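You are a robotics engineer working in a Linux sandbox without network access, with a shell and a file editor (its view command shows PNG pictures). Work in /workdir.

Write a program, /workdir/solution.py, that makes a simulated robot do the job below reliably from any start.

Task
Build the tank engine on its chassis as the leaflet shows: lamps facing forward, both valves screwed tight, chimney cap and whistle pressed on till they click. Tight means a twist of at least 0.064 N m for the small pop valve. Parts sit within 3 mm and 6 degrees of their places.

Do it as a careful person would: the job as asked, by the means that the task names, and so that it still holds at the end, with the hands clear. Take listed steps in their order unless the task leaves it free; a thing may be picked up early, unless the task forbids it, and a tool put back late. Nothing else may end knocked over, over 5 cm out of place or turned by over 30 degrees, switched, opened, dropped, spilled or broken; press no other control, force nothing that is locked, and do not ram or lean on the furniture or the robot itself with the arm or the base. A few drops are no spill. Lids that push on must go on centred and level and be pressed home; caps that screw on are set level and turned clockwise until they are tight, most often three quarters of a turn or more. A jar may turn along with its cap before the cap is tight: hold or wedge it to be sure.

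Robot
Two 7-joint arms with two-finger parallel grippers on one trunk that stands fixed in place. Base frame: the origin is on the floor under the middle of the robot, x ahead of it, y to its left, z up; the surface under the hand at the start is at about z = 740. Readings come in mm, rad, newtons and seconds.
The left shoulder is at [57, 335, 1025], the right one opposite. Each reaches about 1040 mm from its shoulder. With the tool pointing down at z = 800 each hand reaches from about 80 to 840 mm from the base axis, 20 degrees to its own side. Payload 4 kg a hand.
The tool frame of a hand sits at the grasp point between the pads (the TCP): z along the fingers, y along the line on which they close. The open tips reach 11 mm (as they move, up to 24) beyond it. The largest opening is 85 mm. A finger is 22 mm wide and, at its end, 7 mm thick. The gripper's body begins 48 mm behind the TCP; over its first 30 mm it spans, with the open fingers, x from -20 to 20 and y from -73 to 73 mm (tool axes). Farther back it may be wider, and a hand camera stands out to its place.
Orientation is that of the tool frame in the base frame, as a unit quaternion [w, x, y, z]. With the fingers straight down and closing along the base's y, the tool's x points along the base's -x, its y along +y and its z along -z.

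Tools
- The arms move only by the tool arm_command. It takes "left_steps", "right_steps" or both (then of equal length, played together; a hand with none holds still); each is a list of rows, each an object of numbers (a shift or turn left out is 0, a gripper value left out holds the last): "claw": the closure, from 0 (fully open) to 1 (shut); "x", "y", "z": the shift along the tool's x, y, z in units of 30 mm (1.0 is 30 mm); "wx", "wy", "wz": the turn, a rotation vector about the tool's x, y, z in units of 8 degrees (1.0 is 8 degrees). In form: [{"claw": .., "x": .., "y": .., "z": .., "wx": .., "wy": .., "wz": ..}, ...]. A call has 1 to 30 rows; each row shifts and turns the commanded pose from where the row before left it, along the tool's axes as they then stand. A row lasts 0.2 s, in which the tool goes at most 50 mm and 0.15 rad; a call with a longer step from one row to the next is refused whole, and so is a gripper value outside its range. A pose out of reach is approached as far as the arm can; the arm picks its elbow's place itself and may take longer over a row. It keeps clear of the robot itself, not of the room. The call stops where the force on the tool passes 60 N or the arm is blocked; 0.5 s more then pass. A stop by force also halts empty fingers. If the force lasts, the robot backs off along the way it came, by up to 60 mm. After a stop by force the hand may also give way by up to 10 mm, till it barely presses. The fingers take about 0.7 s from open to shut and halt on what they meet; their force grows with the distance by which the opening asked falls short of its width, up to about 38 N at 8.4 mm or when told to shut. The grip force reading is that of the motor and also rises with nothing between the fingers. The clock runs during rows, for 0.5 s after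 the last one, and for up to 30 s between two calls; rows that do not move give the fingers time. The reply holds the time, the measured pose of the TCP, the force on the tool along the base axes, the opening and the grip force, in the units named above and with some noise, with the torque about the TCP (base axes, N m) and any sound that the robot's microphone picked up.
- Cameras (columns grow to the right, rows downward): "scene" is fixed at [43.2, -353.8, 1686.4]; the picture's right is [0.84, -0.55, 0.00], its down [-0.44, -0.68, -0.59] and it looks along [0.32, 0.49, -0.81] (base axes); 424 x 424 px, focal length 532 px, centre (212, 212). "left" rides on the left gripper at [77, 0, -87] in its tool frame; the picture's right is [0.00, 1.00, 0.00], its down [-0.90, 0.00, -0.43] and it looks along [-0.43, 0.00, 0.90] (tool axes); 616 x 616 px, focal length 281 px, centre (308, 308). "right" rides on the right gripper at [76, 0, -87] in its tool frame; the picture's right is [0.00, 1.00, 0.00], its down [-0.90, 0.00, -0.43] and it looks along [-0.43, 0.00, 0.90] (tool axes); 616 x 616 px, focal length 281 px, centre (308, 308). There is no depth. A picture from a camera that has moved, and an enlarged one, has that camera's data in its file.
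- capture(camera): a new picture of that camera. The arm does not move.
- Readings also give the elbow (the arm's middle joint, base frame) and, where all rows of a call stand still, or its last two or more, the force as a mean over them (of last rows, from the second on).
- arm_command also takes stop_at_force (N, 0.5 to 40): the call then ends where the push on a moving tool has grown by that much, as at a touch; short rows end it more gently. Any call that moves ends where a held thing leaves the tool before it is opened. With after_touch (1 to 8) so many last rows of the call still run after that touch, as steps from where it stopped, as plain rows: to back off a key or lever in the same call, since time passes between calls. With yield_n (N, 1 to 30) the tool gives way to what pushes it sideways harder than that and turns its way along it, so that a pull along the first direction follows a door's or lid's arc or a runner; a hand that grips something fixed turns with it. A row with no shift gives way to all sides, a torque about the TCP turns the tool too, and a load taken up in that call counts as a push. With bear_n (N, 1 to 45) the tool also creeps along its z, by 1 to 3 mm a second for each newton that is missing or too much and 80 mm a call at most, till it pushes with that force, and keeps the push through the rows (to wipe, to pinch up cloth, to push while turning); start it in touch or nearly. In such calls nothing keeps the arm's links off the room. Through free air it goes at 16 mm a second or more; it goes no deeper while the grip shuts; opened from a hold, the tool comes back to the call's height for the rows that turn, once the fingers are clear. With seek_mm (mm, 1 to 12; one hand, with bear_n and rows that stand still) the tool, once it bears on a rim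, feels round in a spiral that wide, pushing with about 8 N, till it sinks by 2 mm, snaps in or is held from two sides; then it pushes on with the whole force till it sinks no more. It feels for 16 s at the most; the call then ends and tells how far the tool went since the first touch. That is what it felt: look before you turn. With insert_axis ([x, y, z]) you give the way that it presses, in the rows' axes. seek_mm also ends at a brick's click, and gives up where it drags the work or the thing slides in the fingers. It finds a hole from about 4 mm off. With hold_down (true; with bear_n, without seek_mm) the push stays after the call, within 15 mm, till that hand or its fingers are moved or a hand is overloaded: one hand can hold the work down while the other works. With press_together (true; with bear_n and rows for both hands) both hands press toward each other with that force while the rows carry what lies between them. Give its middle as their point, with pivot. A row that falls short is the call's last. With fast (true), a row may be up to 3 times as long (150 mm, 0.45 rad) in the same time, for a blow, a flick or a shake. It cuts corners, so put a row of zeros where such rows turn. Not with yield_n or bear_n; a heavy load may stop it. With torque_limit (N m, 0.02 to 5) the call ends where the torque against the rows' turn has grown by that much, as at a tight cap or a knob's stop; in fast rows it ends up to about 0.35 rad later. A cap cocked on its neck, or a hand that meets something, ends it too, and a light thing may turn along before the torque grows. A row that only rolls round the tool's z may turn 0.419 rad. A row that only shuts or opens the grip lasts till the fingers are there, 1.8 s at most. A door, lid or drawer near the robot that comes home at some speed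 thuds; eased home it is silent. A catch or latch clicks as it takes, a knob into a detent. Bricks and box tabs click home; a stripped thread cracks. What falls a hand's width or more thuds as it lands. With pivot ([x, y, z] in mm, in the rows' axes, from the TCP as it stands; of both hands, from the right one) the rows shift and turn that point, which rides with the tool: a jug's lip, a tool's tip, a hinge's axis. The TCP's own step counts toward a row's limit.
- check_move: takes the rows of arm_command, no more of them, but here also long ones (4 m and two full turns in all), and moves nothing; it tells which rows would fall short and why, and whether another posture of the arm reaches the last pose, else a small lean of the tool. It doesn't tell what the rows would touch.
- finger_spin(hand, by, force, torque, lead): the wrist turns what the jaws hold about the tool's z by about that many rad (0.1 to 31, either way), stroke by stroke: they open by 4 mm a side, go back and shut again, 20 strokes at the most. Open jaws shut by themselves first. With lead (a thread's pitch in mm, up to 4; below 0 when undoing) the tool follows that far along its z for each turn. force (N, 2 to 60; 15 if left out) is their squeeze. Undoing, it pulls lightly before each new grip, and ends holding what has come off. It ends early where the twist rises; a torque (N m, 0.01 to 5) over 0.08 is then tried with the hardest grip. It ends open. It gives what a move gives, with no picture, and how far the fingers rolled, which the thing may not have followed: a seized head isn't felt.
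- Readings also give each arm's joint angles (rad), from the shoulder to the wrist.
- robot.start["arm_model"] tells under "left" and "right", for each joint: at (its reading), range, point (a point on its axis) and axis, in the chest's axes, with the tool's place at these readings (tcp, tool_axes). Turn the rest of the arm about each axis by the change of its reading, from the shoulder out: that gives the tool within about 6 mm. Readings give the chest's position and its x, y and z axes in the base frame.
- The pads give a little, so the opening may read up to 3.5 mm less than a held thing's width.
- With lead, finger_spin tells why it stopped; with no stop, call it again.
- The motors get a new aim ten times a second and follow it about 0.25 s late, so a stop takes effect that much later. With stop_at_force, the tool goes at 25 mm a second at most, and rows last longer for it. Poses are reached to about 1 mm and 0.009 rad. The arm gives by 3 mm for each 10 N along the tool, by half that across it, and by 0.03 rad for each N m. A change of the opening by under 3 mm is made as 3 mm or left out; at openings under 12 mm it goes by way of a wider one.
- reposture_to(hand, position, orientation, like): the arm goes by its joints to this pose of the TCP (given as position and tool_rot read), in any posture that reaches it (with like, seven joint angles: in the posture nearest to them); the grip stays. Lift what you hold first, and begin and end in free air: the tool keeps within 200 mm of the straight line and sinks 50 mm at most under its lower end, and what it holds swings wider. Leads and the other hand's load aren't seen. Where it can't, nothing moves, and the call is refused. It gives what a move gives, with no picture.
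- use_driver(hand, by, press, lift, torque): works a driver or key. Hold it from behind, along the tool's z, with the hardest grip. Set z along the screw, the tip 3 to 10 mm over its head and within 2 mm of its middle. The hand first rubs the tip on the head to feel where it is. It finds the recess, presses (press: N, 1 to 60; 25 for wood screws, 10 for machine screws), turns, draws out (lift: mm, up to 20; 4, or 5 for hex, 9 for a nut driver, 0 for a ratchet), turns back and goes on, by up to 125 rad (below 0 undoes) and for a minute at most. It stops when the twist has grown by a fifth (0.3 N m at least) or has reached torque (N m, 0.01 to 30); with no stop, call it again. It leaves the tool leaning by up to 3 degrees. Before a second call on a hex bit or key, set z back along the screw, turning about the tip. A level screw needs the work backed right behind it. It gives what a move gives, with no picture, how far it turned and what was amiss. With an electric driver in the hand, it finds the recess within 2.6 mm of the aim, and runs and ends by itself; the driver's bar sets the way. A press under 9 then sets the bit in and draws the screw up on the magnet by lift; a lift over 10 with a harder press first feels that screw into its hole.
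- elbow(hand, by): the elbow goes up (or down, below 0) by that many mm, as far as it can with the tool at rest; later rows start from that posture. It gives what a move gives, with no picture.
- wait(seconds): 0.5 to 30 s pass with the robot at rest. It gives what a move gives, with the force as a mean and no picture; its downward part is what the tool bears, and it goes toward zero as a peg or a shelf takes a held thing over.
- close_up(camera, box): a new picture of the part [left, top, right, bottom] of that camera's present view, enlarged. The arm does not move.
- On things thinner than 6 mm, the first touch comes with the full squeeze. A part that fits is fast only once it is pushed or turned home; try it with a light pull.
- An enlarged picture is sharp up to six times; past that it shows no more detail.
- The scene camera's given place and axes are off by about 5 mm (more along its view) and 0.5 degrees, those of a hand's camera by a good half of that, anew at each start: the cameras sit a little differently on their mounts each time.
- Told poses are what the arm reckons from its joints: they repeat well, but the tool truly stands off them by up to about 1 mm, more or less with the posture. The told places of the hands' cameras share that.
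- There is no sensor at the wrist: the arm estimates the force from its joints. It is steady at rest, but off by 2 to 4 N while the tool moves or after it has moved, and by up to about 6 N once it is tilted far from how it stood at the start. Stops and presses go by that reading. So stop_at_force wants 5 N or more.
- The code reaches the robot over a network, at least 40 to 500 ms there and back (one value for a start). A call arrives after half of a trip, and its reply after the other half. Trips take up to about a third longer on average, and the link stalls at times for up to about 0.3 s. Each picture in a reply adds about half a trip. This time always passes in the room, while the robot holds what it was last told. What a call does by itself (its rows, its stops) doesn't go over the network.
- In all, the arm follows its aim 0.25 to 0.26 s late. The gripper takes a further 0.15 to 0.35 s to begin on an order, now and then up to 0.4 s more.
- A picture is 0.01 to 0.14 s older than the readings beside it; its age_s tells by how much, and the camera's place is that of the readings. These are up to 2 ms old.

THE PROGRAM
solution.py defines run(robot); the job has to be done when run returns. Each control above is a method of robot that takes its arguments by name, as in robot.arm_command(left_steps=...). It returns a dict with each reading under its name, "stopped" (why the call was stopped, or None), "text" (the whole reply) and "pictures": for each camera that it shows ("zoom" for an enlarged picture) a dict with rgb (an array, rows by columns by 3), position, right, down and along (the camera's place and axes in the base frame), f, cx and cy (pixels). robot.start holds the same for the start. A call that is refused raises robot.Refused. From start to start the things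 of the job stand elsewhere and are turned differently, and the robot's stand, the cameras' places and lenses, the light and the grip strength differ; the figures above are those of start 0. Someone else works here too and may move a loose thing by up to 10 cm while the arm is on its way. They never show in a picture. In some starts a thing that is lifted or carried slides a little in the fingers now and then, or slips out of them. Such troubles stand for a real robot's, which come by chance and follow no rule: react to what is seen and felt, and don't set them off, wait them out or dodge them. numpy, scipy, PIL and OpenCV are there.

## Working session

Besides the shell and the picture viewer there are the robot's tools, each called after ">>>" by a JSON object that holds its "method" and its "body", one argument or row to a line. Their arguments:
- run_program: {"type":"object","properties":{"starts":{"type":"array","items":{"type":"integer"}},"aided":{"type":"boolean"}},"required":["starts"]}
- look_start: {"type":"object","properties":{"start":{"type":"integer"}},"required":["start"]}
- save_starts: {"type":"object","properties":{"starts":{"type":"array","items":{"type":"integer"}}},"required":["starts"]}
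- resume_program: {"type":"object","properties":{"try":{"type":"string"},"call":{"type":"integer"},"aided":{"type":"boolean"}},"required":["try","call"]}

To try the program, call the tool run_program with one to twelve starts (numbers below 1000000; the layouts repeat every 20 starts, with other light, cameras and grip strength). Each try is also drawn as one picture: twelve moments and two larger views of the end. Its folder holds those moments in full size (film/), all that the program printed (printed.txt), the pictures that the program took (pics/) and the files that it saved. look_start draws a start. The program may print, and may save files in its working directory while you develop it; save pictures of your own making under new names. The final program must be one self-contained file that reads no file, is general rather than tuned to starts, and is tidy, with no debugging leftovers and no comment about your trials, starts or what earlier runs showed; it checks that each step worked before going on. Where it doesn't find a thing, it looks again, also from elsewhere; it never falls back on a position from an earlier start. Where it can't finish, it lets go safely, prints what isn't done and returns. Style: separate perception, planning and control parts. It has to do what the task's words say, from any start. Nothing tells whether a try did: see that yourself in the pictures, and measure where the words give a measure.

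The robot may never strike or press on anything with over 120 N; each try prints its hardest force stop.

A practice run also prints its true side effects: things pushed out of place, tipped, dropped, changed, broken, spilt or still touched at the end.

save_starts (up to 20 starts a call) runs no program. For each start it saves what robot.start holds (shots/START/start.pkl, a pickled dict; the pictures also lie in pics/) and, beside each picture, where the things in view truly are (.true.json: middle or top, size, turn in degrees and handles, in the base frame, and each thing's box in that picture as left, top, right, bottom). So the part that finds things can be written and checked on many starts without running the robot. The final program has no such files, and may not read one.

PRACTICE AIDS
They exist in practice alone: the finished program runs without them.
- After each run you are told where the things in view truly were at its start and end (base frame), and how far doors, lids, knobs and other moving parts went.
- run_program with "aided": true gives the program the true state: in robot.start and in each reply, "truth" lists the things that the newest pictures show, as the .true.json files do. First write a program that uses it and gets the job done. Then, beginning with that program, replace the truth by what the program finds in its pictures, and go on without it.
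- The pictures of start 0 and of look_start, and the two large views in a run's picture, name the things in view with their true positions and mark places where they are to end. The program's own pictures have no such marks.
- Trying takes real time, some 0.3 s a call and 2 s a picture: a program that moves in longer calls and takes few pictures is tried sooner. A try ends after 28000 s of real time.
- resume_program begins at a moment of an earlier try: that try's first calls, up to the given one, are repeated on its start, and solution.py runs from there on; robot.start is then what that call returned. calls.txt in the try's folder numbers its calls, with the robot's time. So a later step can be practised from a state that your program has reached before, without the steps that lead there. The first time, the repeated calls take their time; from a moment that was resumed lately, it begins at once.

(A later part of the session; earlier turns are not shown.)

```bash
cd /workdir && sed -n 1,330p src/d_planning.py
```

```text
# ======================================================================================
# Planning
# ======================================================================================

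SHOULDERS = {'left': np.array([57.0, 335.0, 1025.0]), 'right': np.array([57.0, -335.0, 1025.0])}
UPPER_ARM, FOREARM, WRIST_TO_TCP = 421.0, 314.0, 309.4
PARKED = {'left': (-0.84, 0.3, 0, 1.39, 0, 1.45), 'right': (-0.69, 0.11, 0, 1.64, 0, 1.39)}      # the first six joints, in rad
CAMERA_SPOT = np.array([77.0, 0.0, -87.0])
PLAY = 4.0          # room at each side of a part between the fingers when they are set to take or leave it
STOPOVER_COST, RIGHTING_COST, EASY, AWKWARD = 25.0, 90.0, 150.0, 260.0      # costs of moves
STRAY = 100.0       # how far someone else may move a loose thing
HOVER = 30.0        # a held part is measured this far above the first touch with its place


def arm_shape(side, tools):
    """For an array of tool poses: the reach to the wrist, the bend of the wrist and the roll of the last joint."""
    outward = 1 if side == 'left' else -1
    line = tools[..., :3, 3] - WRIST_TO_TCP * tools[..., :3, 2] - SHOULDERS[side]
    reach, way = np.linalg.norm(line, axis=-1), unit(line)
    along = np.minimum((reach ** 2 + UPPER_ARM ** 2 - FOREARM ** 2) / (2 * reach), UPPER_ARM - 1)
    swivel = np.radians(np.clip(14 - 0.5 * outward * np.degrees(np.arctan2(way[..., 1], way[..., 0])), 0, 45))[..., None]
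    across = unit(np.cross(Z, way))
    lift = np.cos(swivel) * np.cross(way, across) + np.sin(swivel) * outward * across
    forearm = unit(line - along[..., None] * way - np.sqrt(UPPER_ARM ** 2 - along ** 2)[..., None] * lift)
    x, y, z = np.moveaxis(np.einsum('...i,...ij->...j', forearm, tools[..., :3, :3]), -1, 0)
    return reach, np.degrees(np.arccos(np.clip(z, -1, 1))), np.degrees(np.arctan2(-y, x))


def strain(side, tools):
    """A cost for how awkward tool poses are for an arm; infinite where it surely cannot take them."""
    reach, bend, roll = arm_shape(side, tools)
    lean = np.degrees(np.arccos(np.clip(-tools[..., 2, 2], -1, 1)))
    spread = np.linalg.norm((tools[..., :3, 3] - WRIST_TO_TCP * tools[..., :3, 2] - SHOULDERS[side])[..., :2], axis=-1)
    cost = 0.15 * lean + 0.25 * np.maximum(lean - 45, 0) + 0.02 * abs(roll) + 0.5 * np.maximum(abs(roll) - 140, 0) \
        + 0.4 * np.maximum(reach - 670, 0) + 0.2 * np.maximum(350 - reach, 0) + 0.12 * np.maximum(300 - spread, 0) \
        + 1.0 * np.maximum(bend - 100, 0) + 1.0 * np.maximum(35 - bend, 0)
    return np.where((reach > 722) | (reach < 270) | (spread < 120) | (bend > 115) | (bend < 15) | (lean > 92) | (abs(roll) > 168), np.inf, cost)


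class Chain:
    """The joints of an arm."""

    def __init__(self, model, chest):
        self.zero, self.limits, self.chest = np.array(model['at']), np.array(model['range']).T, chest
        self.joints, self.tool = list(zip(np.array(model['axis']), np.array(model['point']))), pose(np.array(model['tool_axes']), model['tcp'])

    def tools(self, angles):
        """The tool's pose for each row of joint angles."""
        result = self.chest
        for (axis, point), change in zip(self.joints, (angles - self.zero).T):
            turns = np.tile(np.eye(4), (len(change), 1, 1))
            turns[:, :3, :3] = Rotation.from_rotvec(change[:, None] * unit(axis)).as_matrix()
            result = result @ shift(*point) @ turns @ shift(*-point)
        return result @ self.tool


def way_by_joints(chain, start, end, heights, points, random):
    """Joint angles, short steps apart, that lead to the end with the hand high over everything and in front of the robot."""
    ways = []
    for spread in np.linspace(0, 1, 150):
        via = np.clip((start + end) / 2 + spread * random.normal(size=7) * [0.8, 0.6, 0.8, 0.6, 1, 1, 0], *chain.limits * 0.95)
        path = np.concatenate([np.linspace(start, via, 13)[1:], np.linspace(via, end, 13)[1:]])
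        tools, length = chain.tools(path), abs(via - start).max() + abs(end - via).max()
        spots = tools[:, :3, 3]
        outside = np.maximum(np.maximum((230, -800, 0) - spots, spots - (680, 850, 1550)), 0).sum(1)
        ways.append((3 * heights.lift_for(points, tools, 70).sum() + outside.sum() + 60 * length, path, length))
    _, path, length = min(ways, key=lambda way: way[0])
    stride = 12 if length < 1 else 6 if length < 2.4 else 4 if length < 4 else 3
    return path[stride - 1::stride]


def tool_pose(position, yaw, lean=0.0):
    """The tool pointing down, turned by yaw, and leaning about its y so that the camera comes over the TCP."""
    return shift(*position) @ turn(Z, yaw) @ DOWN @ turn(Y, -lean)


def viewpoint(spot, heading, slant, distance):
    """The tool pose at which the camera is so far from a spot and looks at it along the tool, slanting toward the heading."""
    return tool_pose(spot, heading, slant) @ shift(*(-CAMERA_SPOT - Z * distance))


def blend(start, end, fractions, long_way=False):
    """Poses between two: the tool's z swings straight, while it turns about the vertical the short or the long way."""
    tilts = [rotation_vector(swing(-Z, T[:3, 2])[:3, :3]) for T in (start, end)]
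    yaws = [yaw_of(swing(T[:3, 2], -Z) @ T @ DOWN) for T in (start, end)]
    change = (yaws[1] - yaws[0] + 180) % 360 - 180
    change -= 360 * np.sign(change) * long_way
    t = np.asarray(fractions, float)[:, None]
    turns = Rotation.from_rotvec(tilts[0] * (1 - t) + tilts[1] * t) * Rotation.from_rotvec(np.radians(yaws[0] + change * t) * Z)
    return np.array([pose(R @ DOWN[:3, :3], p) for R, p in zip(turns.as_matrix(), start[:3, 3] * (1 - t) + end[:3, 3] * t)])


@lru_cache(maxsize=None)
def hand_planes(inner, outer):
    """The planes of one finger's pieces and of the hand's body, as an array of pieces by six sides by (normal, offset)."""
    pieces, planes = hand_pieces(inner, outer), []
    for skin in pieces[:3] + pieces[6:]:
        mesh = Mesh(skin)
        planes.append(np.column_stack([mesh.normals, mesh.offsets])[[0, 4, 5, 6, 7, 8]])
    return np.array(planes, np.float32)


@lru_cache(maxsize=None)
def hand_mesh(inner, outer):
    return Mesh(*hand_pieces(inner, outer))


@lru_cache(maxsize=None)
def hand_corners(width):
    """The corners of the hand as it opens from a part of this width, each with a one appended."""
    corners = hand_mesh(width, opening(width)).corners
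    corners = corners[ConvexHull(corners).vertices]
    return np.column_stack([corners, np.ones(len(corners))])


def clearance(points, tool, inner, outer):
    """The room between the hand and the nearest of the points, up to 6 mm; below zero if one lies inside."""
    local = (points - tool[:3, 3].astype(np.float32)) @ tool[:3, :3].astype(np.float32)
    local[:, 1] = abs(local[:, 1])
    local = local[(local[:, 2] < 31) & (local[:, 1] < 80) & ((abs(local[:, 0]) < 26) | (local[:, 2] < -44))]
    if not len(local):
        return 6.0
    planes = hand_planes(inner, outer)
    gaps = planes[..., :3].reshape(-1, 3) @ local.T - planes[..., 3].reshape(-1, 1)
    return min(6.0, float(gaps.reshape(len(planes), 6, -1).max(1).min()))


def cloud(bodies, centre, overhangs=True):
    """Points on the bodies round a centre, closer together near it. What lies under an overhang counts as taken."""
    points = [np.zeros((0, 3))]
    for mesh, T in bodies:
        for spacing, low, high in [(2.0, 0, 55), (5.0, 55, 330)]:
            if np.linalg.norm(apply(T, mesh.middle) - centre) < mesh.radius + high and (mesh.radius < 230 or low):
                spots, faces = mesh.surface(spacing)
                spots = apply(T, spots[mesh.normals[faces] @ T[2, :3] > -0.9])
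                distance = np.linalg.norm(spots - centre, axis=1)
                points.append(spots[(distance < high) & ((distance >= low) | (mesh.radius >= 230))])
    points = np.concatenate(points)
    if overhangs and len(points):
        cells = np.floor(points[:, :2] / 3).astype(int) @ [1, 4096]
        order = np.argsort(-points[:, 2])
        tops = points[order[np.unique(cells[order], return_index=True)[1]]]
        points = np.concatenate([points] + [tops - Z * drop for drop in (15, 30, 45, 62, 80)])
    return points[points[:, 2] > centre[2] - 70].astype(np.float32)


class Scene:
    """What stands where."""

    def __init__(self):
        self.board = self.chassis = None
        self.things = []
        self.refused = []       # (side, tool pose) that turned out to be out of reach

    def bodies(self, *without):
        return [thing.body for thing in self.things if thing not in without]

    def known(self, *without):
        return [thing for thing in [self.board] + self.things if thing and not thing.lost and thing not in without]

    def loose(self, kind):
        return [thing for thing in self.known() if thing.kind is kind and thing.seat is None]

    def missing(self):
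        kinds = [thing.kind for thing in self.known()]
        return [kind for kind in (CHASSIS,) + LOOSE_KINDS for _ in range(kind.count - kinds.count(kind))]

    def open_seats(self, kind):
        return [seat for seat in LEAFLET if seat.kind is kind and self.holder(seat.on) and not self.holder(seat.name)]

    def seat_under(self, thing):
        """The open seat on which a loose thing stands, if any."""
        return next((seat for seat in self.open_seats(thing.kind) for up in (0, seat.drop)
                     if is_at(seat.kind, thing.pose, shift(z=up) @ self.place_of(seat))), None)

    def note(self, found):
        """Takes in a thing that has been found. It stands for the nearest lost one of its kind, if there is any."""
        lost = [thing for thing in self.things if thing.kind is found.kind and thing.lost]
        thing = min(lost, key=lambda thing: np.linalg.norm(thing.middle - found.middle), default=found)
        self.things += [] if lost else [found]
        self.shift(thing, found.pose)
        thing.lost, thing.fallen = False, thing.fallen or overturned(thing.kind, thing.pose)
        if self.seat_under(thing):
            self.put(thing, self.seat_under(thing))

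    def settle(self):
        """Lets lost things that were last known in mid-air come down."""
        for thing in [thing for thing in self.things if thing.lost]:
            corners = apply(thing.pose, thing.kind.mesh.corners)
            thing.pose = shift(z=-max((corners[:, 2] - self.terrain().at(corners)).min(), 0)) @ thing.pose

    def put(self, thing, seat):
        """Notes a part on its seat. One that is the same from both ends counts as facing forward, for what goes on it."""
        place = self.place_of(seat)
        thing.pose = place if thing.kind.folds else nearest_match(thing.kind, thing.pose, place)
        thing.seat, thing.fast = seat, seat.joint == 'loose'

    def seated_on(self, thing):
        return [other for other in self.things if other.seat and self.holder(other.seat.on) is thing]

    def lose(self, thing):
        """Notes that a thing is not where it was thought to be, and with it whatever was put on it."""
        for other in self.seated_on(thing) if thing is not self.chassis else ():
            self.lose(other)
        thing.lost, thing.fallen, thing.seat, thing.fast = True, thing.fallen or bool(thing.seat), None, False

    def shift(self, thing, T):
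        """Gives a thing a new pose; what is seated on it goes along."""
        change, thing.pose = T @ inverse(thing.pose), T
        for other in self.seated_on(thing):
            self.shift(other, change @ other.pose)

    def holder(self, name):
        """The thing that has been put on the seat of this name."""
        return self.chassis if name == 'chassis' else next((t for t in self.things if t.seat and t.seat.name == name), None)

    def place_of(self, seat):
        return self.holder(seat.on).pose @ shift(*seat.at)

    def inset(self, points):
        """How far points lie inside the board's outline."""
        if self.board is None:
            return np.full(points.shape[:-1], np.inf)
        local = (points[..., :2] - self.board.pose[:2, 3]) @ self.board.pose[:2, :2]
        return (BOARD.mesh.high[:2] - abs(local)).min(-1)

    def ground(self, points):
        return np.where(self.inset(points) > 0, BOARD_TOP, TABLE_TOP)

    def rim(self):
        """Points along the board's upper edge."""
        corners = apply(self.board.pose, rectangle(*BOARD.mesh.high))
        return np.concatenate([np.linspace(a, b, 400) for a, b in zip(corners, np.roll(corners, 1, 0))])

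    def heights(self, *without, margin=0):
        return HeightMap(self, self.bodies(*without), margin)

    def terrain(self):
        """The heights of what a fallen part may lie on."""
        return HeightMap(self, [thing.body for thing in self.known(self.board) if thing.kind is not CARD], 0, 0)

    def wary_heights(self, *without):
        """The heights with room for each loose thing to have been moved."""
        heights = self.heights(*without, margin=8)
        loose = [thing for kind in LOOSE_KINDS for thing in self.loose(kind) if thing not in without]
        for thing in loose:
            near = np.linalg.norm(heights.spots() - thing.middle[:2], axis=-1) < thing.kind.mesh.radius + STRAY
            heights.cells[near] = np.maximum(heights.cells[near], apply(thing.pose, thing.kind.mesh.corners)[:, 2].max())
        return heights


class HeightMap:
    """The height of whatever stands at or near each spot. Well off the board there are other people's things."""
    CELL, CORNER, SHAPE = 4.0, np.array([-200.0, -900.0]), (330, 480)

    def __init__(self, scene, bodies, margin, clutter=80):
        spots = self.spots()
        if scene.board is None:
            self.cells = np.full(self.SHAPE, TABLE_TOP + 200, np.float32)
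        else:
            beyond = abs(spots[..., 1] - scene.board.pose[1, 3]) - BOARD.mesh.high[1]
            self.cells = (scene.ground(spots) + np.where(beyond > 75, clutter, 0)).astype(np.float32)
        for mesh, T in bodies:
            points = apply(T, mesh.surface(4.0)[0])
            np.maximum.at(self.cells, self.index(points), points[:, 2])
        size = 2 * round(margin / self.CELL) + 3
        self.cells = cv2.dilate(self.cells, cv2.getStructuringElement(cv2.MORPH_ELLIPSE, (size, size)))

    def spots(self):
        return self.CORNER + self.CELL * (np.moveaxis(np.indices(self.SHAPE), 0, -1) + 0.5)

    def index(self, points):
        cells = np.clip((points[..., :2] - self.CORNER) / self.CELL, 0, np.array(self.SHAPE) - 1).astype(int)
        return cells[..., 0], cells[..., 1]

    def at(self, points):
        return self.cells[self.index(points)]

    def lift_for(self, points, tools, room):
        """How far each tool pose must rise for the points, given in the tool frame, to pass with so much room."""
        placed = np.einsum('nij,mj->nmi', tools[:, :3, :3], points) + tools[:, None, :3, 3]
        return np.maximum((self.at(placed) + room - placed[..., 2]).max(1), 0)


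def hand_points(gap):
    return hand_mesh(round(gap), round(gap)).surface(14.0)[0]


def levels_over(path, heights, points):
    """Heights for the poses of a way that clear everything in one arch without steep slopes."""
    level = path[:, 2, 3] + heights.lift_for(points, path, 16)
    top = level.argmax()
    level = np.concatenate([np.maximum.accumulate(level[:top]), np.maximum.accumulate(level[top:][::-1])[::-1]])
    return (level[None] - 0.7 * np.linalg.norm(path[:, None, :2, 3] - path[None, :, :2, 3], axis=2)).max(1)


def route(side, start, end, roll, heights, points):
    """Ways for the tool from start to end, as lists of legs: straight up, across over everything, straight down.

    They bow out forward where the wrist would come too near the shoulder.
    The way on which the last joint, now at `roll`, keeps further from its stops comes first. The other counts if it may be possible.
    """
    ways = []
    for long_way in (False, True):
        path = blend(start, end, np.linspace(0, 1, 41), long_way)
        path[:, 2, 3] = levels_over(path, heights, points)
        wrists = path[:, :3, 3] - WRIST_TO_TCP * path[:, :3, 2] - SHOULDERS[side]
        cramped = np.sqrt(np.maximum(320 ** 2 - wrists[:, 2] ** 2, 150 ** 2)) - np.linalg.norm(wrists[:, :2], axis=1)
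        if cramped[8:-8].max() > 0:
            path[:, 0, 3] += min(cramped[8:-8].max(), 200) * np.sin(np.linspace(0, np.pi, 41)) ** 0.7
            path[:, 2, 3] = levels_over(path, heights, points)
        rolls = np.unwrap(arm_shape(side, path)[2], period=360)
        rolls += 360 * round((roll - rolls[0]) / 360)
        ways.append((abs(rolls[-1]), [[path[0]], list(path[1:]), [end]]))
    ways.sort(key=lambda way: way[0])
    return [legs for final_roll, legs in ways if final_roll < 200 or legs is ways[0][1]]


Grips = namedtuple('Grips', 'poses widths costs')


@lru_cache(maxsize=None)
def grips(kind):
    """The ways to hold a part, as tool poses in its frame, with a cost for how poorly each holds."""
    found, heft = [], max(0.3, kind.mesh.radius / 120)
    for pinch in kind.pinches:
        axis, half = np.eye(3)[pinch.axis], np.array(pinch.half, float) * (1 - np.eye(3)[pinch.axis])
        ticks = [np.linspace(-h, h, int(min(h * 1.4, 40)) * 2 + 1) for h in half]
```

```bash
cd /workdir && sed -n 330,630p src/d_planning.py
```

```text
        ticks = [np.linspace(-h, h, int(min(h * 1.4, 40)) * 2 + 1) for h in half]
        patch = np.stack(np.meshgrid(*ticks), -1).reshape(-1, 3) + pinch.middle
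        size = min(2 * np.linalg.norm(half), 16)
        signs = (1, -1) if kind.folds == 1 or pinch.axis == 2 else (1,)
        leans = [0] if kind.folds == 0 and pinch.axis == 2 else range(0, 360, 15)
        for sign, lean in itertools.product(signs, leans):
            z = apply(turn(axis, lean), X if pinch.axis == 2 else -Z)
            axes = np.column_stack([np.cross(sign * axis, z), sign * axis, z])
            flat = (patch - pinch.middle) @ axes
            span = flat[:, 0].max() + 8
            for aside in np.linspace(-span, span, 2 * min(int(span / 2.5), 9) + 1):
                column = np.flatnonzero(abs(flat[:, 0] - aside) <= 10.5)
                for bite in (3, 4.5, 6, 7, 8, 10, 12.5, 15, 18, 22, 27) if len(column) else ():
                    tip = flat[column, 2].min() + bite
                    held = column[flat[column, 2] <= tip]
                    inset = np.minimum(tip - flat[held, 2], 11 - abs(flat[held, 0] - aside)).max()
                    extent = np.linalg.norm(np.ptp(flat[held], axis=0))
                    lever = (patch[held].mean(0) - kind.mesh.middle) * [1, 1, 0.15]
                    cost = pinch.penalty + 0.9 * max(size - extent, 0) + 1.4 * max(7 - inset, 0) ** 2 + heft * np.linalg.norm(lever) \
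                        + 0.1 * abs(bite - 15) + 0.2 * max(abs(aside) - span + 16, 0) * (abs(aside) > 1)
                    origin = pinch.middle + axes @ [aside, 0, tip - finger_tip(pinch.width)]
                    if inset >= 2.5:
                        found.append((pose(axes, origin), round(pinch.width, 1), cost))
    return Grips(*map(np.array, zip(*found)))


def spins(kind, step=15):
    """The turns about its z after which a part is as it was."""
    return np.array([turn(Z, angle) for angle in range(0, 360, 360 // kind.folds if kind.folds else step)])


def nearest_match(kind, T, place):
    """The pose that is as good as the place for this kind of part and needs the least turn from T."""
    if kind.folds == 0:
        return pose(swing(T[:3, 2], place[:3, 2])[:3, :3] @ T[:3, :3], place[:3, 3])
    return max(place @ spins(kind), key=lambda match: np.trace(match[:3, :3].T @ T[:3, :3]))


def close(T, other, shift_limit, turn_limit):
    error = difference(T, other)
    return np.linalg.norm(error[:3]) < shift_limit and math.degrees(np.linalg.norm(error[3:])) < turn_limit


def is_at(kind, T, place, shift_limit=3.0, turn_limit=5.0):
    return close(T, nearest_match(kind, T, place), shift_limit, turn_limit)


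def opening(width, play=PLAY):
    return min(round(width + 2 * play, 1), FULL_GAP)


Hold = namedtuple('Hold', 'cost tool play')


class Site:
    """A pose at which a thing is to be taken or left, with what is in the hand's way there."""

    def __init__(self, scene, thing, T, ignored=()):
        self.scene, self.thing, self.kind, self.ignored = scene, thing, thing.kind, ignored
        self.pose, self.poses = T, T @ spins(thing.kind)
        self.centre = apply(T, self.kind.mesh.middle)
        self.floors = {}

    @cached_property
    def others(self):
        rim = self.scene.rim()
        return np.concatenate([cloud(self.scene.bodies(self.thing, *self.ignored), self.centre),
                               rim[np.linalg.norm(rim - self.centre, axis=1) < 200].astype(np.float32)])

    @cached_property
    def own(self):
        return [cloud([(self.kind.mesh, self.pose)], self.centre, overhangs) for overhangs in (False, True)]

    def floor_costs(self, side):
        """For each grip and each turn of the part, the share of the cost that is quick to reckon."""
        if side not in self.floors:
            options = grips(self.kind)
            upward = np.einsum('sj,gjk->gsk', self.poses[:, 2], options.poses)
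            lowest = np.zeros(upward.shape[:2])
            for width in np.unique(options.widths):
                rows = options.widths == width
                lowest[rows] = (upward[rows] @ hand_corners(width).T).min(-1)
            ground = TABLE_TOP if self.scene.inset(self.centre) < 50 else BOARD_TOP
            rows, columns = np.nonzero((upward[..., 2] < 0.035) & (lowest > ground + 0.9))
            tools = self.poses[columns] @ options.poses[rows]
            slant = np.degrees(np.arccos(tools[:, 2, :3] @ unit(CAMERA_SPOT - 20 * Z)))
            costs = strain(side, tools) + 0.7 * np.maximum(slant - 58, 0)
            for other_side, tool in self.scene.refused:
                if other_side == side and np.linalg.norm(tool[:3, 3] - self.centre) < self.kind.mesh.radius + 30:
                    costs[np.einsum('nij,ij->n', tools[:, :3, :3], tool[:3, :3]) > 2.8] = np.inf
            self.floors[side] = np.full(lowest.shape, np.inf)
            self.floors[side][rows, columns] = costs
        return self.floors[side]

    def blind(self, tool):
        """Whether something stands between the camera, raised for a look, and the part's foot."""
        eye, foot = apply(tool, CAMERA_SPOT) + Z * (HOVER + 8), self.centre - Z * 0.2 * self.kind.mesh.high[2]
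        way, offsets = unit(eye - foot), self.others[::3] - foot
        along = offsets @ way
        beside = np.linalg.norm(offsets - along[:, None] * way, axis=1)
        return bool(((beside < 5) & (along > self.kind.mesh.radius * 0.7) & (along < np.linalg.norm(eye - foot))
                     & (np.linalg.norm(offsets[:, :2], axis=1) > 14)).any())

    def headroom(self, tool, width):
        """The room between the hand and the board or the table."""
        corners = hand_corners(width) @ tool[:3].T
        return (corners[:, 2] - self.scene.ground(corners)).min()

    def best_hold(self, grip, width, floor, limit=np.inf):
        """The cheapest turn of the part for this grip, or None."""
        best = None
        for index in np.argsort(floor):
            if floor[index] >= limit:
                break
            tool = self.poses[index] @ grip
            headroom = self.headroom(tool, width)
            for play, extra in [(PLAY, 0), (2.5, 4)] if headroom > 0.9 else ():
                room = clearance(self.others, tool, width, opening(width, play))
                cost = floor[index] + extra + 3.5 * max(4.5 - room, 0) ** 1.5 + 3 * max(2.5 - headroom, 0)
                if room > 0.7 and cost < limit and clearance(self.own[1], tool, *[opening(width, play)] * 2) > 0.7:
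                    cost += 12 * self.blind(tool)
                    if cost < limit:
                        best, limit = Hold(cost, tool, play), cost
                if room > 3 or room < -2:
                    break
        return best

    def fits(self, grip, width):
        """Whether the shut fingers meet the part with their pads alone."""
        return clearance(self.own[0], self.pose @ grip, width + 1.5, width + 1.5) > -0.1


Move = namedtuple('Move', 'cost thing side width take leave target')


def lower_bounds(source, target, side):
    return grips(source.kind).costs + source.floor_costs(side).min(1) + target.floor_costs(side).min(1)


def best_move(source, target, limit, budget=1200):
    """The cheapest way for one of the arms to take a part at one site and leave it at another, or None."""
    options, best = grips(source.kind), None
    queue = [(bound, side, i) for side in SHOULDERS for i, bound in enumerate(lower_bounds(source, target, side)) if bound < limit]
    queue.sort()
    thinned = queue[:budget // 2] + queue[budget // 2::max(1, 2 * len(queue) // budget)]
    for bound, side, i in thinned:
        if bound >= limit - 1:
            break
        grip, width = options.poses[i], options.widths[i]
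        here, there = source.floor_costs(side)[i], target.floor_costs(side)[i]
        take = source.best_hold(grip, width, here, limit - options.costs[i] - there.min())
        leave = take and source.fits(grip, width) and target.best_hold(grip, width, there, limit - options.costs[i] - take.cost)
        if leave:
            limit = options.costs[i] + take.cost + leave.cost
            best = Move(limit, source.thing, side, width, take, leave, target)
    return best


def free_spots(scene, thing, count=3):
    """Roomy spots on the board, well apart, that are not far from the thing or from the engine."""
    heights = scene.heights(thing)
    spots = heights.spots()
    room = cv2.distanceTransform((heights.cells < BOARD_TOP + 1).astype(np.uint8), cv2.DIST_L2, 5) * heights.CELL
    radius = np.linalg.norm(thing.kind.mesh.high[:2] - thing.kind.mesh.middle[:2])
    worth = np.minimum(room - radius, 60) - 0.03 * (np.linalg.norm(spots - thing.middle[:2], axis=-1)
                                                    + np.linalg.norm(spots - scene.chassis.middle[:2], axis=-1))
    worth[(room < radius + 8) | (scene.inset(spots) < radius + 25)] = -np.inf
    result = []
    while len(result) < count and np.isfinite(worth.max()):
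        result.append(spots[np.unravel_index(worth.argmax(), worth.shape)])
        worth[np.linalg.norm(spots - result[-1], axis=-1) < 90] = -np.inf
    return result


def sites_at(scene, thing, spot, R):
    """Sites at which a thing, turned like this and then about the vertical, touches the board at a spot."""
    kind = thing.kind
    T = pose(R, -R @ kind.mesh.middle)
    T[2, 3] -= footing(kind, T)
    span = 360 if R[2, 2] < 0.999 else 360 // kind.folds if kind.folds else 1
    return [Site(scene, thing, shift(*spot, BOARD_TOP) @ turn(Z, yaw) @ T) for yaw in range(0, span, 45)]


def stopovers(scene, thing):
    """Sites at which a thing could be set down on its way: upright, or lying as it does or on another side."""
    upright = thing.kind.standing and thing.pose[2, 2] > 0.8
    turns = [np.eye(3)] if upright else [R for R in rests(thing.kind) if R[2, 2] > -0.5]
    return [site for spot in free_spots(scene, thing) for R in turns for site in sites_at(scene, thing, spot, R)]


def move_toward(scene, seat, things, limit):
    """The cheapest move of one of these parts to a seat or to a stopover on its way there, or None."""
    best = None
    pairs = [(Site(scene, thing, thing.pose), Site(scene, thing, shift(z=seat.drop) @ scene.place_of(seat))) for thing in things]
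    for source, target in pairs:
        move = best_move(source, target, limit)
        if move:
            best, limit = move, move.cost
    for source, target in pairs if limit > STOPOVER_COST + 20 else ():
        bounds = [(sum(min(lower_bounds(a, b, side).min() for side in SHOULDERS) for a, b in [(source, site), (site, target)]), site)
                  for site in stopovers(scene, source.thing)]
        for bound, site in sorted(bounds, key=lambda pair: pair[0])[:8]:
            toll = STOPOVER_COST * (1 + source.thing.stopovers)
            second = bound + toll < limit and best_move(site, target, limit - toll, 400)
            first = second and best_move(source, site, limit - toll - second.cost, 800)
            if first:
                best, limit = first, first.cost + second.cost + toll
    return best


def turns_left(kind, up):
    """How often a part that lies with this one of its own directions upward has to be turned over before it stands."""
    one_grip = kind.folds == 0 or any(pinch.axis < 2 and abs(up[pinch.axis]) < 0.7 for pinch in kind.pinches)
    return 0 if up[2] > 0.7 else 1 if up[2] > -0.7 and one_grip else 2


def teetering(kind, R):
    """Turns from which a part, once let go, drops back to this rest: the rest tilted over each of its edges."""
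    size = kind.mesh.high - kind.mesh.low
    axes = [Y, -Y] if kind.folds == 0 else [X, -X, Y, -Y]
    return [turn(axis, 0.6 * math.degrees(math.atan2(abs(np.cross(axis, Z) @ R) @ size, abs(R[2]) @ size)))[:3, :3] @ R for axis in axes]


def righting_move(scene, thing):
    """A move that gets a thing out into the open and, as far as it can, nearer to standing upright; or None."""
    kind, source, best, limit = thing.kind, Site(scene, thing, thing.pose), None, 2 * AWKWARD
    ups = thing.pose[2, :3] @ spins(kind)[:, :3, :3]
    now = max(rests(kind), key=lambda R: (ups @ R[2]).max())
    turns = [(now, RIGHTING_COST * turns_left(kind, now[2]))]
    for R in rests(kind):
        if turns_left(kind, R[2]) < turns_left(kind, now[2]):
            toll = RIGHTING_COST * turns_left(kind, R[2])
            turns += [(R, toll)] + [(tilted, toll + 15) for tilted in teetering(kind, R) if (ups @ tilted[2]).max() > (ups @ R[2]).max() + 0.05]
    sites = [(toll + min(lower_bounds(source, site, side).min() for side in SHOULDERS), toll, site)
             for spot in free_spots(scene, thing, 2) for R, toll in turns for site in sites_at(scene, thing, spot, R)]
    tried = Counter()
    for bound, toll, site in sorted(sites, key=lambda entry: entry[0]):
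        tried[toll] += 1
        move = bound < limit and tried[toll] < 9 and best_move(source, site, min(limit - toll, AWKWARD), 600)
        if move:
            best, limit = move, move.cost + toll
    return best


def gap_between(first, second):
    skins = [apply(thing.pose, thing.kind.mesh.surface(6.0)[0]) for thing in (first, second)]
    return cKDTree(skins[0]).query(skins[1])[0].min()


def clearing_move(scene, things):
    """A move that takes a close neighbour of one of these things out of the way, or None."""
    neighbours = [other for kind in LOOSE_KINDS if kind.pinches for other in scene.loose(kind) if other.stopovers < 2]
    pairs = [(gap_between(thing, other), other) for thing in things for other in neighbours if other is not thing]
    for gap, other in sorted(pairs, key=lambda pair: pair[0])[:3]:
        source = Site(scene, other, other.pose)
        moves = [best_move(source, site, EASY, 300) for site in itertools.islice(stopovers(scene, other), 6 if gap < 45 else 0)]
        if any(moves):
            return min(filter(None, moves), key=lambda move: move.cost)
    return None


Drag = namedtuple('Drag', 'thing tools way')


def drag_clear(scene, thing):
    """How a thing can be drawn into the open under the shut fingertips, or None."""
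    mesh, site, heights = thing.kind.mesh, Site(scene, thing, thing.pose), scene.heights(thing)
    points, faces = mesh.surface(6.0)
    skin = apply(thing.pose, points)
    free = (heights.cells < skin[:, 2].min() + 4) & (scene.inset(heights.spots()) > min(scene.inset(thing.middle) - 15, 0))
    room = np.minimum(cv2.distanceTransform(free.astype(np.uint8), cv2.DIST_L2, 5) * heights.CELL, 30) ** 0.5
    way = max((apply(turn(Z, angle), 40 * X) for angle in range(0, 360, 10)),
              key=lambda way: sum(room[heights.index(skin + share * way)].mean() for share in (0.3, 0.6, 1)))
    tops = skin[mesh.normals[faces] @ thing.pose[2, :3] > 0.6]
    for spot in tops[np.argsort(np.linalg.norm((tops - thing.middle)[:, :2], axis=1))[:60]]:
        tools = [tool_pose(spot, yaw, lean) @ shift(z=-finger_tip(0)) for yaw in range(0, 360, 30) for lean in (-25, 0, 25)]
        tools = [tool for tool in tools if clearance(site.own[1], shift(z=7) @ tool, 0, 0) > 0
                 and all(clearance(site.others, shift(*share * way) @ tool, 0, 0) > 2.5 for share in (0, 0.5, 1))]
        if tools:
            return Drag(thing, tools, way)
    return None


def next_move(scene, seat):
    """What to do next toward filling a seat: a move, a drag or None. A part that has tumbled is stood up first."""
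    things = sorted(scene.loose(seat.kind), key=lambda thing: thing.stopovers)
    tumbled = [thing for thing in things if overturned(thing.kind, thing.pose)]
    ready = [thing for thing in things if thing not in tumbled]

    def first(planner, parts):
        return next(filter(None, (planner(scene, thing) for thing in parts)), None)

    return move_toward(scene, seat, ready, EASY) or first(righting_move, tumbled) or move_toward(scene, seat, things, AWKWARD) \
        or first(righting_move, ready) or first(drag_clear, [thing for thing in things if thing.stopovers < 2]) \
        or clearing_move(scene, things) or first(drag_clear, things)
```

```bash
cd /workdir && cat src/e_control.py
```

```text
# ======================================================================================
# Control
# ======================================================================================

ROW_SHIFT, ROW_TURN, ROWS = 45.0, 0.14, 30      # the longest row used, in mm and rad, and the rows in a call
LADEN_SHIFT = 30.0  # the longest row with a part in the hand
TOUCH, FIRM_TOUCH = 8.0, 14.0       # the forces in N at which guarded moves end
SQUEEZE = 10.0      # the fingers are asked to close this far into a part, which gives their full force


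class Setback(Exception):
    """A step did not work out. The job goes on from what a new look round `spot` shows."""

    def __init__(self, message, spot=None):
        super().__init__(message)
        self.spot = spot


class OutOfReach(Setback):
    """The arm cannot take a pose."""


def raised(T, height):
    return shift(z=height) @ T


def paced(start, legs, speed=ROW_SHIFT):
    """Poses one row apart along the legs of a way, slower at both ends of each leg."""
    poses = []
    for leg in legs:
        path = [poses[-1] if poses else start] + list(leg)
        steps = np.array([difference(b, a) for a, b in zip(path, path[1:])])
        lengths = np.maximum(np.linalg.norm(steps[:, :3], axis=1) / speed, np.linalg.norm(steps[:, 3:], axis=1) / ROW_TURN) + 1e-9
        ends = np.cumsum(lengths)
        for count in itertools.count(1):
            marks = np.arange(count) + 0.5
            shares = np.minimum(1, np.minimum(marks, count - marks) / (1.5 if speed > 5 else 0.5))
            if shares.sum() >= ends[-1]:
                break
        for mark in np.cumsum(shares) / shares.sum() * ends[-1] if ends[-1] > 1e-4 else ():
            i = min(np.searchsorted(ends, mark), len(ends) - 1)
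            poses.append(nudged(path[i], steps[i] * (1 - (ends[i] - mark) / lengths[i])))
    return poses


def rows_for(start, poses):
    rows = []
    for before, after in zip([start] + list(poses), poses):
        step = inverse(before) @ after
        values = np.concatenate([step[:3, 3] / 30, np.degrees(rotation_vector(step[:3, :3])) / 8])
        rows.append(dict(zip(('x', 'y', 'z', 'wx', 'wy', 'wz'), values.tolist())))
    return rows


class Link:
    """The calls to the robot, with the newest readings."""

    def __init__(self, robot):
        self.robot, self.readings, self.clicks = robot, dict(robot.start), 0

    def call(self, control, **arguments):
        try:
            reply = getattr(self.robot, control)(**arguments)
        except self.robot.Refused as refusal:
            raise Setback(f'{control} was refused: {refusal}') from None
        self.readings.update(reply)
        self.clicks += any(word in str(reply.get('heard')) for word in ('click', 'snap'))
        return reply


@dataclass
class Load:
    """A thing in the fingers."""
    thing: Thing
    pose: np.ndarray        # in the tool frame, as last seen
    expected: np.ndarray    # in the tool frame, as it was gripped or as it has slid since
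    width: float
    source: np.ndarray      # where it was taken from


class Arm:
    """An arm with its gripper and camera. Rows move a commanded pose that cannot be read; `aim` keeps track of it."""

    def __init__(self, link, side):
        self.link, self.side, self.load = link, side, None
        start = link.robot.start
        model, chest = start['arm_model'][side], pose(np.array(start['chest axes']).T, start['chest position'])
        self.chain, self.camera = Chain(model, chest), View(start['pictures'][side])
        self.parking = self.chain.tools(np.array([[*PARKED[side], 0]]))[0, :3, 3]
        self.roll_sign = np.sign(np.dot(model['axis'][-1], np.array(model['tool_axes'])[:, 2]))
        self.offset, self.mount = np.zeros(3), np.eye(4)      # corrections to the told places of the tool and the camera
        self.aim, self.lens = self.tool, inverse(self.tool) @ self.camera.told

    def reading(self, name):
        return self.link.readings[f'{self.side}_{name}']

    @property
    def tool(self):
        w, x, y, z = self.reading('tool_rot')
        return pose(Rotation.from_quat([x, y, z, w]).as_matrix(), self.reading('position') + self.offset)

    @property
    def gap(self):
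        return float(np.clip(self.reading('finger_gap'), 0, FULL_GAP))

    @property
    def roll(self):
        return self.roll_sign * math.degrees(self.reading('joint angles')[-1])

    @property
    def parked(self):
        return np.linalg.norm(self.tool[:3, 3] - self.parking) < 20

    @property
    def twisted(self):
        """Whether the joints have crept toward their stops, the arm leans back or the wrist has flipped over."""
        swivel, lift, upper_arm, _, forearm, wrist, _ = self.reading('joint angles')
        return max(abs(swivel), abs(upper_arm), abs(forearm)) > 2 or lift < -0.35 or wrist < 0

    def outline(self, gap=None):
        """Points on the hand and on what it holds, in the tool frame."""
        points = [hand_points(self.gap)] + ([] if gap is None else [hand_points(gap)])
        if self.load:
            points.append(apply(self.load.pose, self.load.thing.kind.mesh.surface(6.0)[0]))
        return np.concatenate(points)

    def send(self, poses, gap=None, **options):
        """Plays the poses row by row and tells why it stopped, if it did."""
        for batch in batches(len(poses), ROWS):
            chunk = poses[batch]
            rows = rows_for(self.aim, chunk)
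            if gap is not None:
                rows[0]['claw'] = float(np.clip(1 - gap / FULL_GAP, 0, 1))
            stopped = self.link.call('arm_command', **{f'{self.side}_steps': rows}, **options)['stopped']
            self.aim = self.tool if stopped or 'bear_n' in options else chunk[-1]
            if self.load and ('left the tool' in (stopped or '') or self.gap < max(self.load.width - SQUEEZE, 0) + 1.5):
                thing = self.load.thing
                thing.pose, thing.lost, thing.fallen, self.load = self.tool @ self.load.pose, True, True, None
                raise Setback(f'the {thing.kind.name} slipped out of the fingers', thing.middle)
            if stopped:
                return stopped
        return None

    def move(self, *legs, gap=None):
        """Goes through free air."""
        poses = paced(self.aim, legs, LADEN_SHIFT if self.load else ROW_SHIFT)
        if not poses and gap is None:
            return
        poses = poses or [self.aim]
        length = np.linalg.norm(poses[-1][:3, 3] - self.aim[:3, 3])
        stopped = self.send(poses, gap)
        error = difference(self.tool, self.aim)
        astray = np.linalg.norm(error[:3]) > 3 or np.linalg.norm(error[3:]) > 0.04
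        self.aim = nudged(self.aim, error * (1 if astray else 0.5 * (length > 15)))
        if stopped:
            raise Setback(f'the {self.side} arm did not arrive: {stopped}', self.tool[:3, 3])
        if np.linalg.norm(error[:3]) > 8 or np.linalg.norm(error[3:]) > 0.1:
            raise OutOfReach(f'the {self.side} arm fell short')

    def lower(self, depth, speed=2.0, slack=0.0, trim=np.zeros(6)):
        """Goes slowly down by so much, first making a small step aside, and tells whether it met something.

        Friction in the joints can pass for a touch. So one before the last `slack` mm has to repeat at a higher force.
        """
        way, before = [nudged(raised(self.aim, -drop), trim) for drop in (min(depth / 2, 2), depth)], np.inf
        for force in (TOUCH, FIRM_TOUCH, FIRM_TOUCH, FIRM_TOUCH):
            if not self.send(paced(self.aim, [way if force == TOUCH else way[1:]], speed), stop_at_force=force):
                return False
            height = self.tool[2, 3]
            if before - height < 1.2 or height - way[1][2, 3] < slack:
                break
            before = height
        return True

    def sink(self, goal, onward=0.0, slack=0.0):
        """Goes down to a pose in stages and tells whether it met something on the way, or so many mm further on.

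        Each stage makes up for how far the friction in the joints has left the one before aside.
        """
        height, trim = self.aim[2, 3] - goal[2, 3], np.zeros(6)
        self.move([raised(goal, height)])
        for level in [level for level in (14, 6) if level < height - 3] + [0]:
            if self.lower(height - level, 4, trim=trim):
                return True
            height, trim = level, difference(raised(goal, level), self.tool) * 0.8
        return onward > 0 and self.lower(onward, slack=slack, trim=trim)

    def bear(self, force, way=np.zeros(3)):
        """Presses straight down with a force, perhaps going some way across, and rises again. Gives the height to which the tool got."""
        poses = [shift(*share * way) @ self.aim for share in np.linspace(0, 1, 10)]
        self.send(poses, bear_n=force, insert_axis=(-Z @ self.aim[:3, :3]).tolist())
        height = self.tool[2, 3]
        self.send(paced(self.aim, [[raised(self.aim, 60)]], 8))
        self.aim = self.tool
        return height

    def spin(self, angle, torque, lead):
        """Screws in what is between the fingers, by up to so many rad, and tells whether the twist rose."""
        stopped = self.link.call('finger_spin', hand=self.side, by=angle, torque=torque, lead=lead)['stopped']
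        self.aim = self.tool
        return bool(stopped)

    def set_gap(self, gap):
        self.send([self.aim], gap)

    def take_posture(self, angles):
        """Goes by the joints to these angles, and tells whether there was a way."""
        tool = self.chain.tools(angles[None])[0]
        x, y, z, w = Rotation.from_matrix(tool[:3, :3]).as_quat().tolist()
        try:
            self.link.call('reposture_to', hand=self.side, position=tool[:3, 3].tolist(), orientation=[w, x, y, z], like=angles.tolist())
        except Setback:
            return False
        self.aim = self.tool
        return True

    def reaches(self, poses):
        """Whether the arm can go through these poses, each of which may be far from the one before."""
        return not self.link.call('check_move', **{f'{self.side}_steps': rows_for(self.aim, poses)}).get(
            f'{self.side} hand would fall short')

    def look(self, points=None, margin=12.0):
        """A picture of the hand's camera, enlarged round the points with a margin in mm."""
        camera, size = self.camera, int(self.camera.size[0])
        camera.told = self.tool @ self.lens
        camera.set_mount(self.mount)
        if points is None:
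            picture = self.link.call('capture', camera=self.side)['pictures'][self.side]
        else:
            pixels, depths = camera.project(points)
            low, high = np.clip(pixels.min(0), 0, size), np.clip(pixels.max(0), 0, size)
            side = int(np.clip((high - low).max() + 2 * margin * camera.f / np.median(depths), size / 6 + 1, size))
            left, top = np.clip((low + high - side) / 2, 0, size - side).astype(int).tolist()
            picture = self.link.call('close_up', camera=self.side, box=[left, top, left + side, top + side])['pictures']['zoom']
        picture = dict(picture, position=picture['position'] + self.offset)
        return View(picture, self.mount, [(finger_mesh(round(self.gap)), self.tool)], camera.tints)


class Rig:
    """Both arms among the things of a scene. One works at a time while the other is parked."""

    def __init__(self, robot, scene):
        self.scene, self.link, self.random = scene, Link(robot), np.random.default_rng(0)
        self.arms = {side: Arm(self.link, side) for side in SHOULDERS}

    def heights(self, arm, margin):
        return self.scene.heights(arm.load and arm.load.thing, margin=margin)

    def above(self, arm, tool, least=0.0, gap=None):
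        """A pose over this one at which the hand is clear of everything, at least so much higher."""
        return raised(tool, max(self.heights(arm, 2).lift_for(arm.outline(gap), tool[None], 6)[0], least))

    def easiest(self, tools):
        """The arms with these poses, the pairs that are easiest to take up first."""
        options = []
        for arm in self.arms.values():
            costs = strain(arm.side, tools) + 20 * arm.parked + 0.04 * abs(arm_shape(arm.side, tools)[2] - arm.roll)
            options += [(cost, arm, tool) for cost, tool in zip(costs, tools) if np.isfinite(cost)]
        return [(arm, tool) for _, arm, tool in sorted(options, key=lambda option: option[0])]

    def take_up(self, tools, gap):
        """Brings an empty hand to one of these poses. Gives its arm, or None if neither gets there."""
        for arm, tool in self.easiest(np.array(tools))[:5]:
            with contextlib.suppress(OutOfReach):
                self.claim(arm)
                self.travel(arm, tool, gap)
                return arm
        return None

    def withdraw(self, arm):
        arm.move([self.above(arm, arm.aim, 45)])

    def claim(self, arm):
        """Parks the other arm, and gives this one an easy posture if it has lost that."""
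        for other in self.arms.values():
            if other is not arm:
                self.park(other)
        if arm.twisted:
            self.unwind(arm)

    def park(self, arm):
        if not arm.parked and not arm.twisted:
            poses = np.array([tool_pose(arm.parking, yaw) for yaw in range(0, 360, 15)])
            with contextlib.suppress(OutOfReach):
                self.travel(arm, poses[np.argmin(abs(arm_shape(arm.side, poses)[2] - np.clip(arm.roll, -120, 120)))])
        if not arm.parked:
            self.unwind(arm)

    def unwind(self, arm):
        """Parks an arm joint by joint, which works from any posture and ends in an easy one."""
        heights = self.scene.wary_heights(arm.load and arm.load.thing)
        rise = heights.lift_for(arm.outline(), arm.aim[None], 70)[0]
        for share in (1, 0.6, 0.3) if rise else ():
            if arm.reaches([raised(arm.aim, share * rise)]):
                arm.move([raised(arm.aim, share * rise)])
                break
        for _ in range(10):
            start = np.array(arm.reading('joint angles'))
            end = np.append(PARKED[arm.side], np.clip(start[6], -2, 2))
            way = way_by_joints(arm.chain, start, end, heights, arm.outline(), self.random)
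            if all(arm.take_posture(angles) for angles in way) or arm.take_posture(end):
                return
            start = np.array(arm.reading('joint angles'))
            arm.take_posture(start + 0.2 * self.random.random(7) * np.clip(end - start, -1, 1))
        raise Setback(f'the {arm.side} arm is stuck in its posture')

    def carry(self, arm, goal):
        """Takes what the hand holds to the goal, by way of an easy posture if the present one does not lead there."""
        try:
            self.travel(arm, goal)
        except OutOfReach:
            self.unwind(arm)
            self.travel(arm, goal)

    def travel(self, arm, goal, gap=None):
        """Takes the tool over everything to the goal, and slowly where it has to go down among the things.

        The fingers change their opening once they are clear.
        """
        heights = self.scene.wary_heights(arm.load and arm.load.thing)
        if np.linalg.norm(difference(goal, arm.aim)[:2]) < 15 and close(goal, arm.aim, 80, 12) and gap is None:
            top = max(goal[2, 3], arm.aim[2, 3])
            arm.move([raised(arm.aim, top - arm.aim[2, 3])], [raised(goal, top - goal[2, 3])], [goal])
            return
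        try:
            for up, across, down in route(arm.side, arm.aim, goal, arm.roll, heights, arm.outline(gap)):
                if arm.reaches(up + across[1::2] + down):
                    break
            else:
                raise OutOfReach(f'the {arm.side} arm cannot get there')
            unsafe = max(across[-1][2, 3] - goal[2, 3] - 12, 0)
            if gap is None or abs(gap - arm.gap) < 0.5:
                arm.move(up, across, [raised(goal, unsafe)])
            else:
                arm.move(up)
                arm.move(across, [raised(goal, unsafe)], gap=gap)
        except OutOfReach:
            self.scene.refused.append((arm.side, goal))
            raise
        if unsafe and arm.lower(unsafe, 5):
            raise Setback(f'the {arm.side} hand met something on its way down', goal[:3, 3])

    def rehearse(self, arm, *tools):
        """Makes sure, without moving, that the arm can go down to each of these poses in turn."""
        path, at, roll, heights = [], arm.aim, arm.roll, self.scene.wary_heights()
        for tool in tools:
            up, across, down = route(arm.side, at, tool, roll, heights, arm.outline())[0]
            path += up + across[3::4] + down
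            at, roll = tool, arm_shape(arm.side, tool)[2]
            if not arm.reaches(path):
                self.scene.refused.append((arm.side, tool))
                raise OutOfReach(f'the {arm.side} arm cannot take the planned grip')
```

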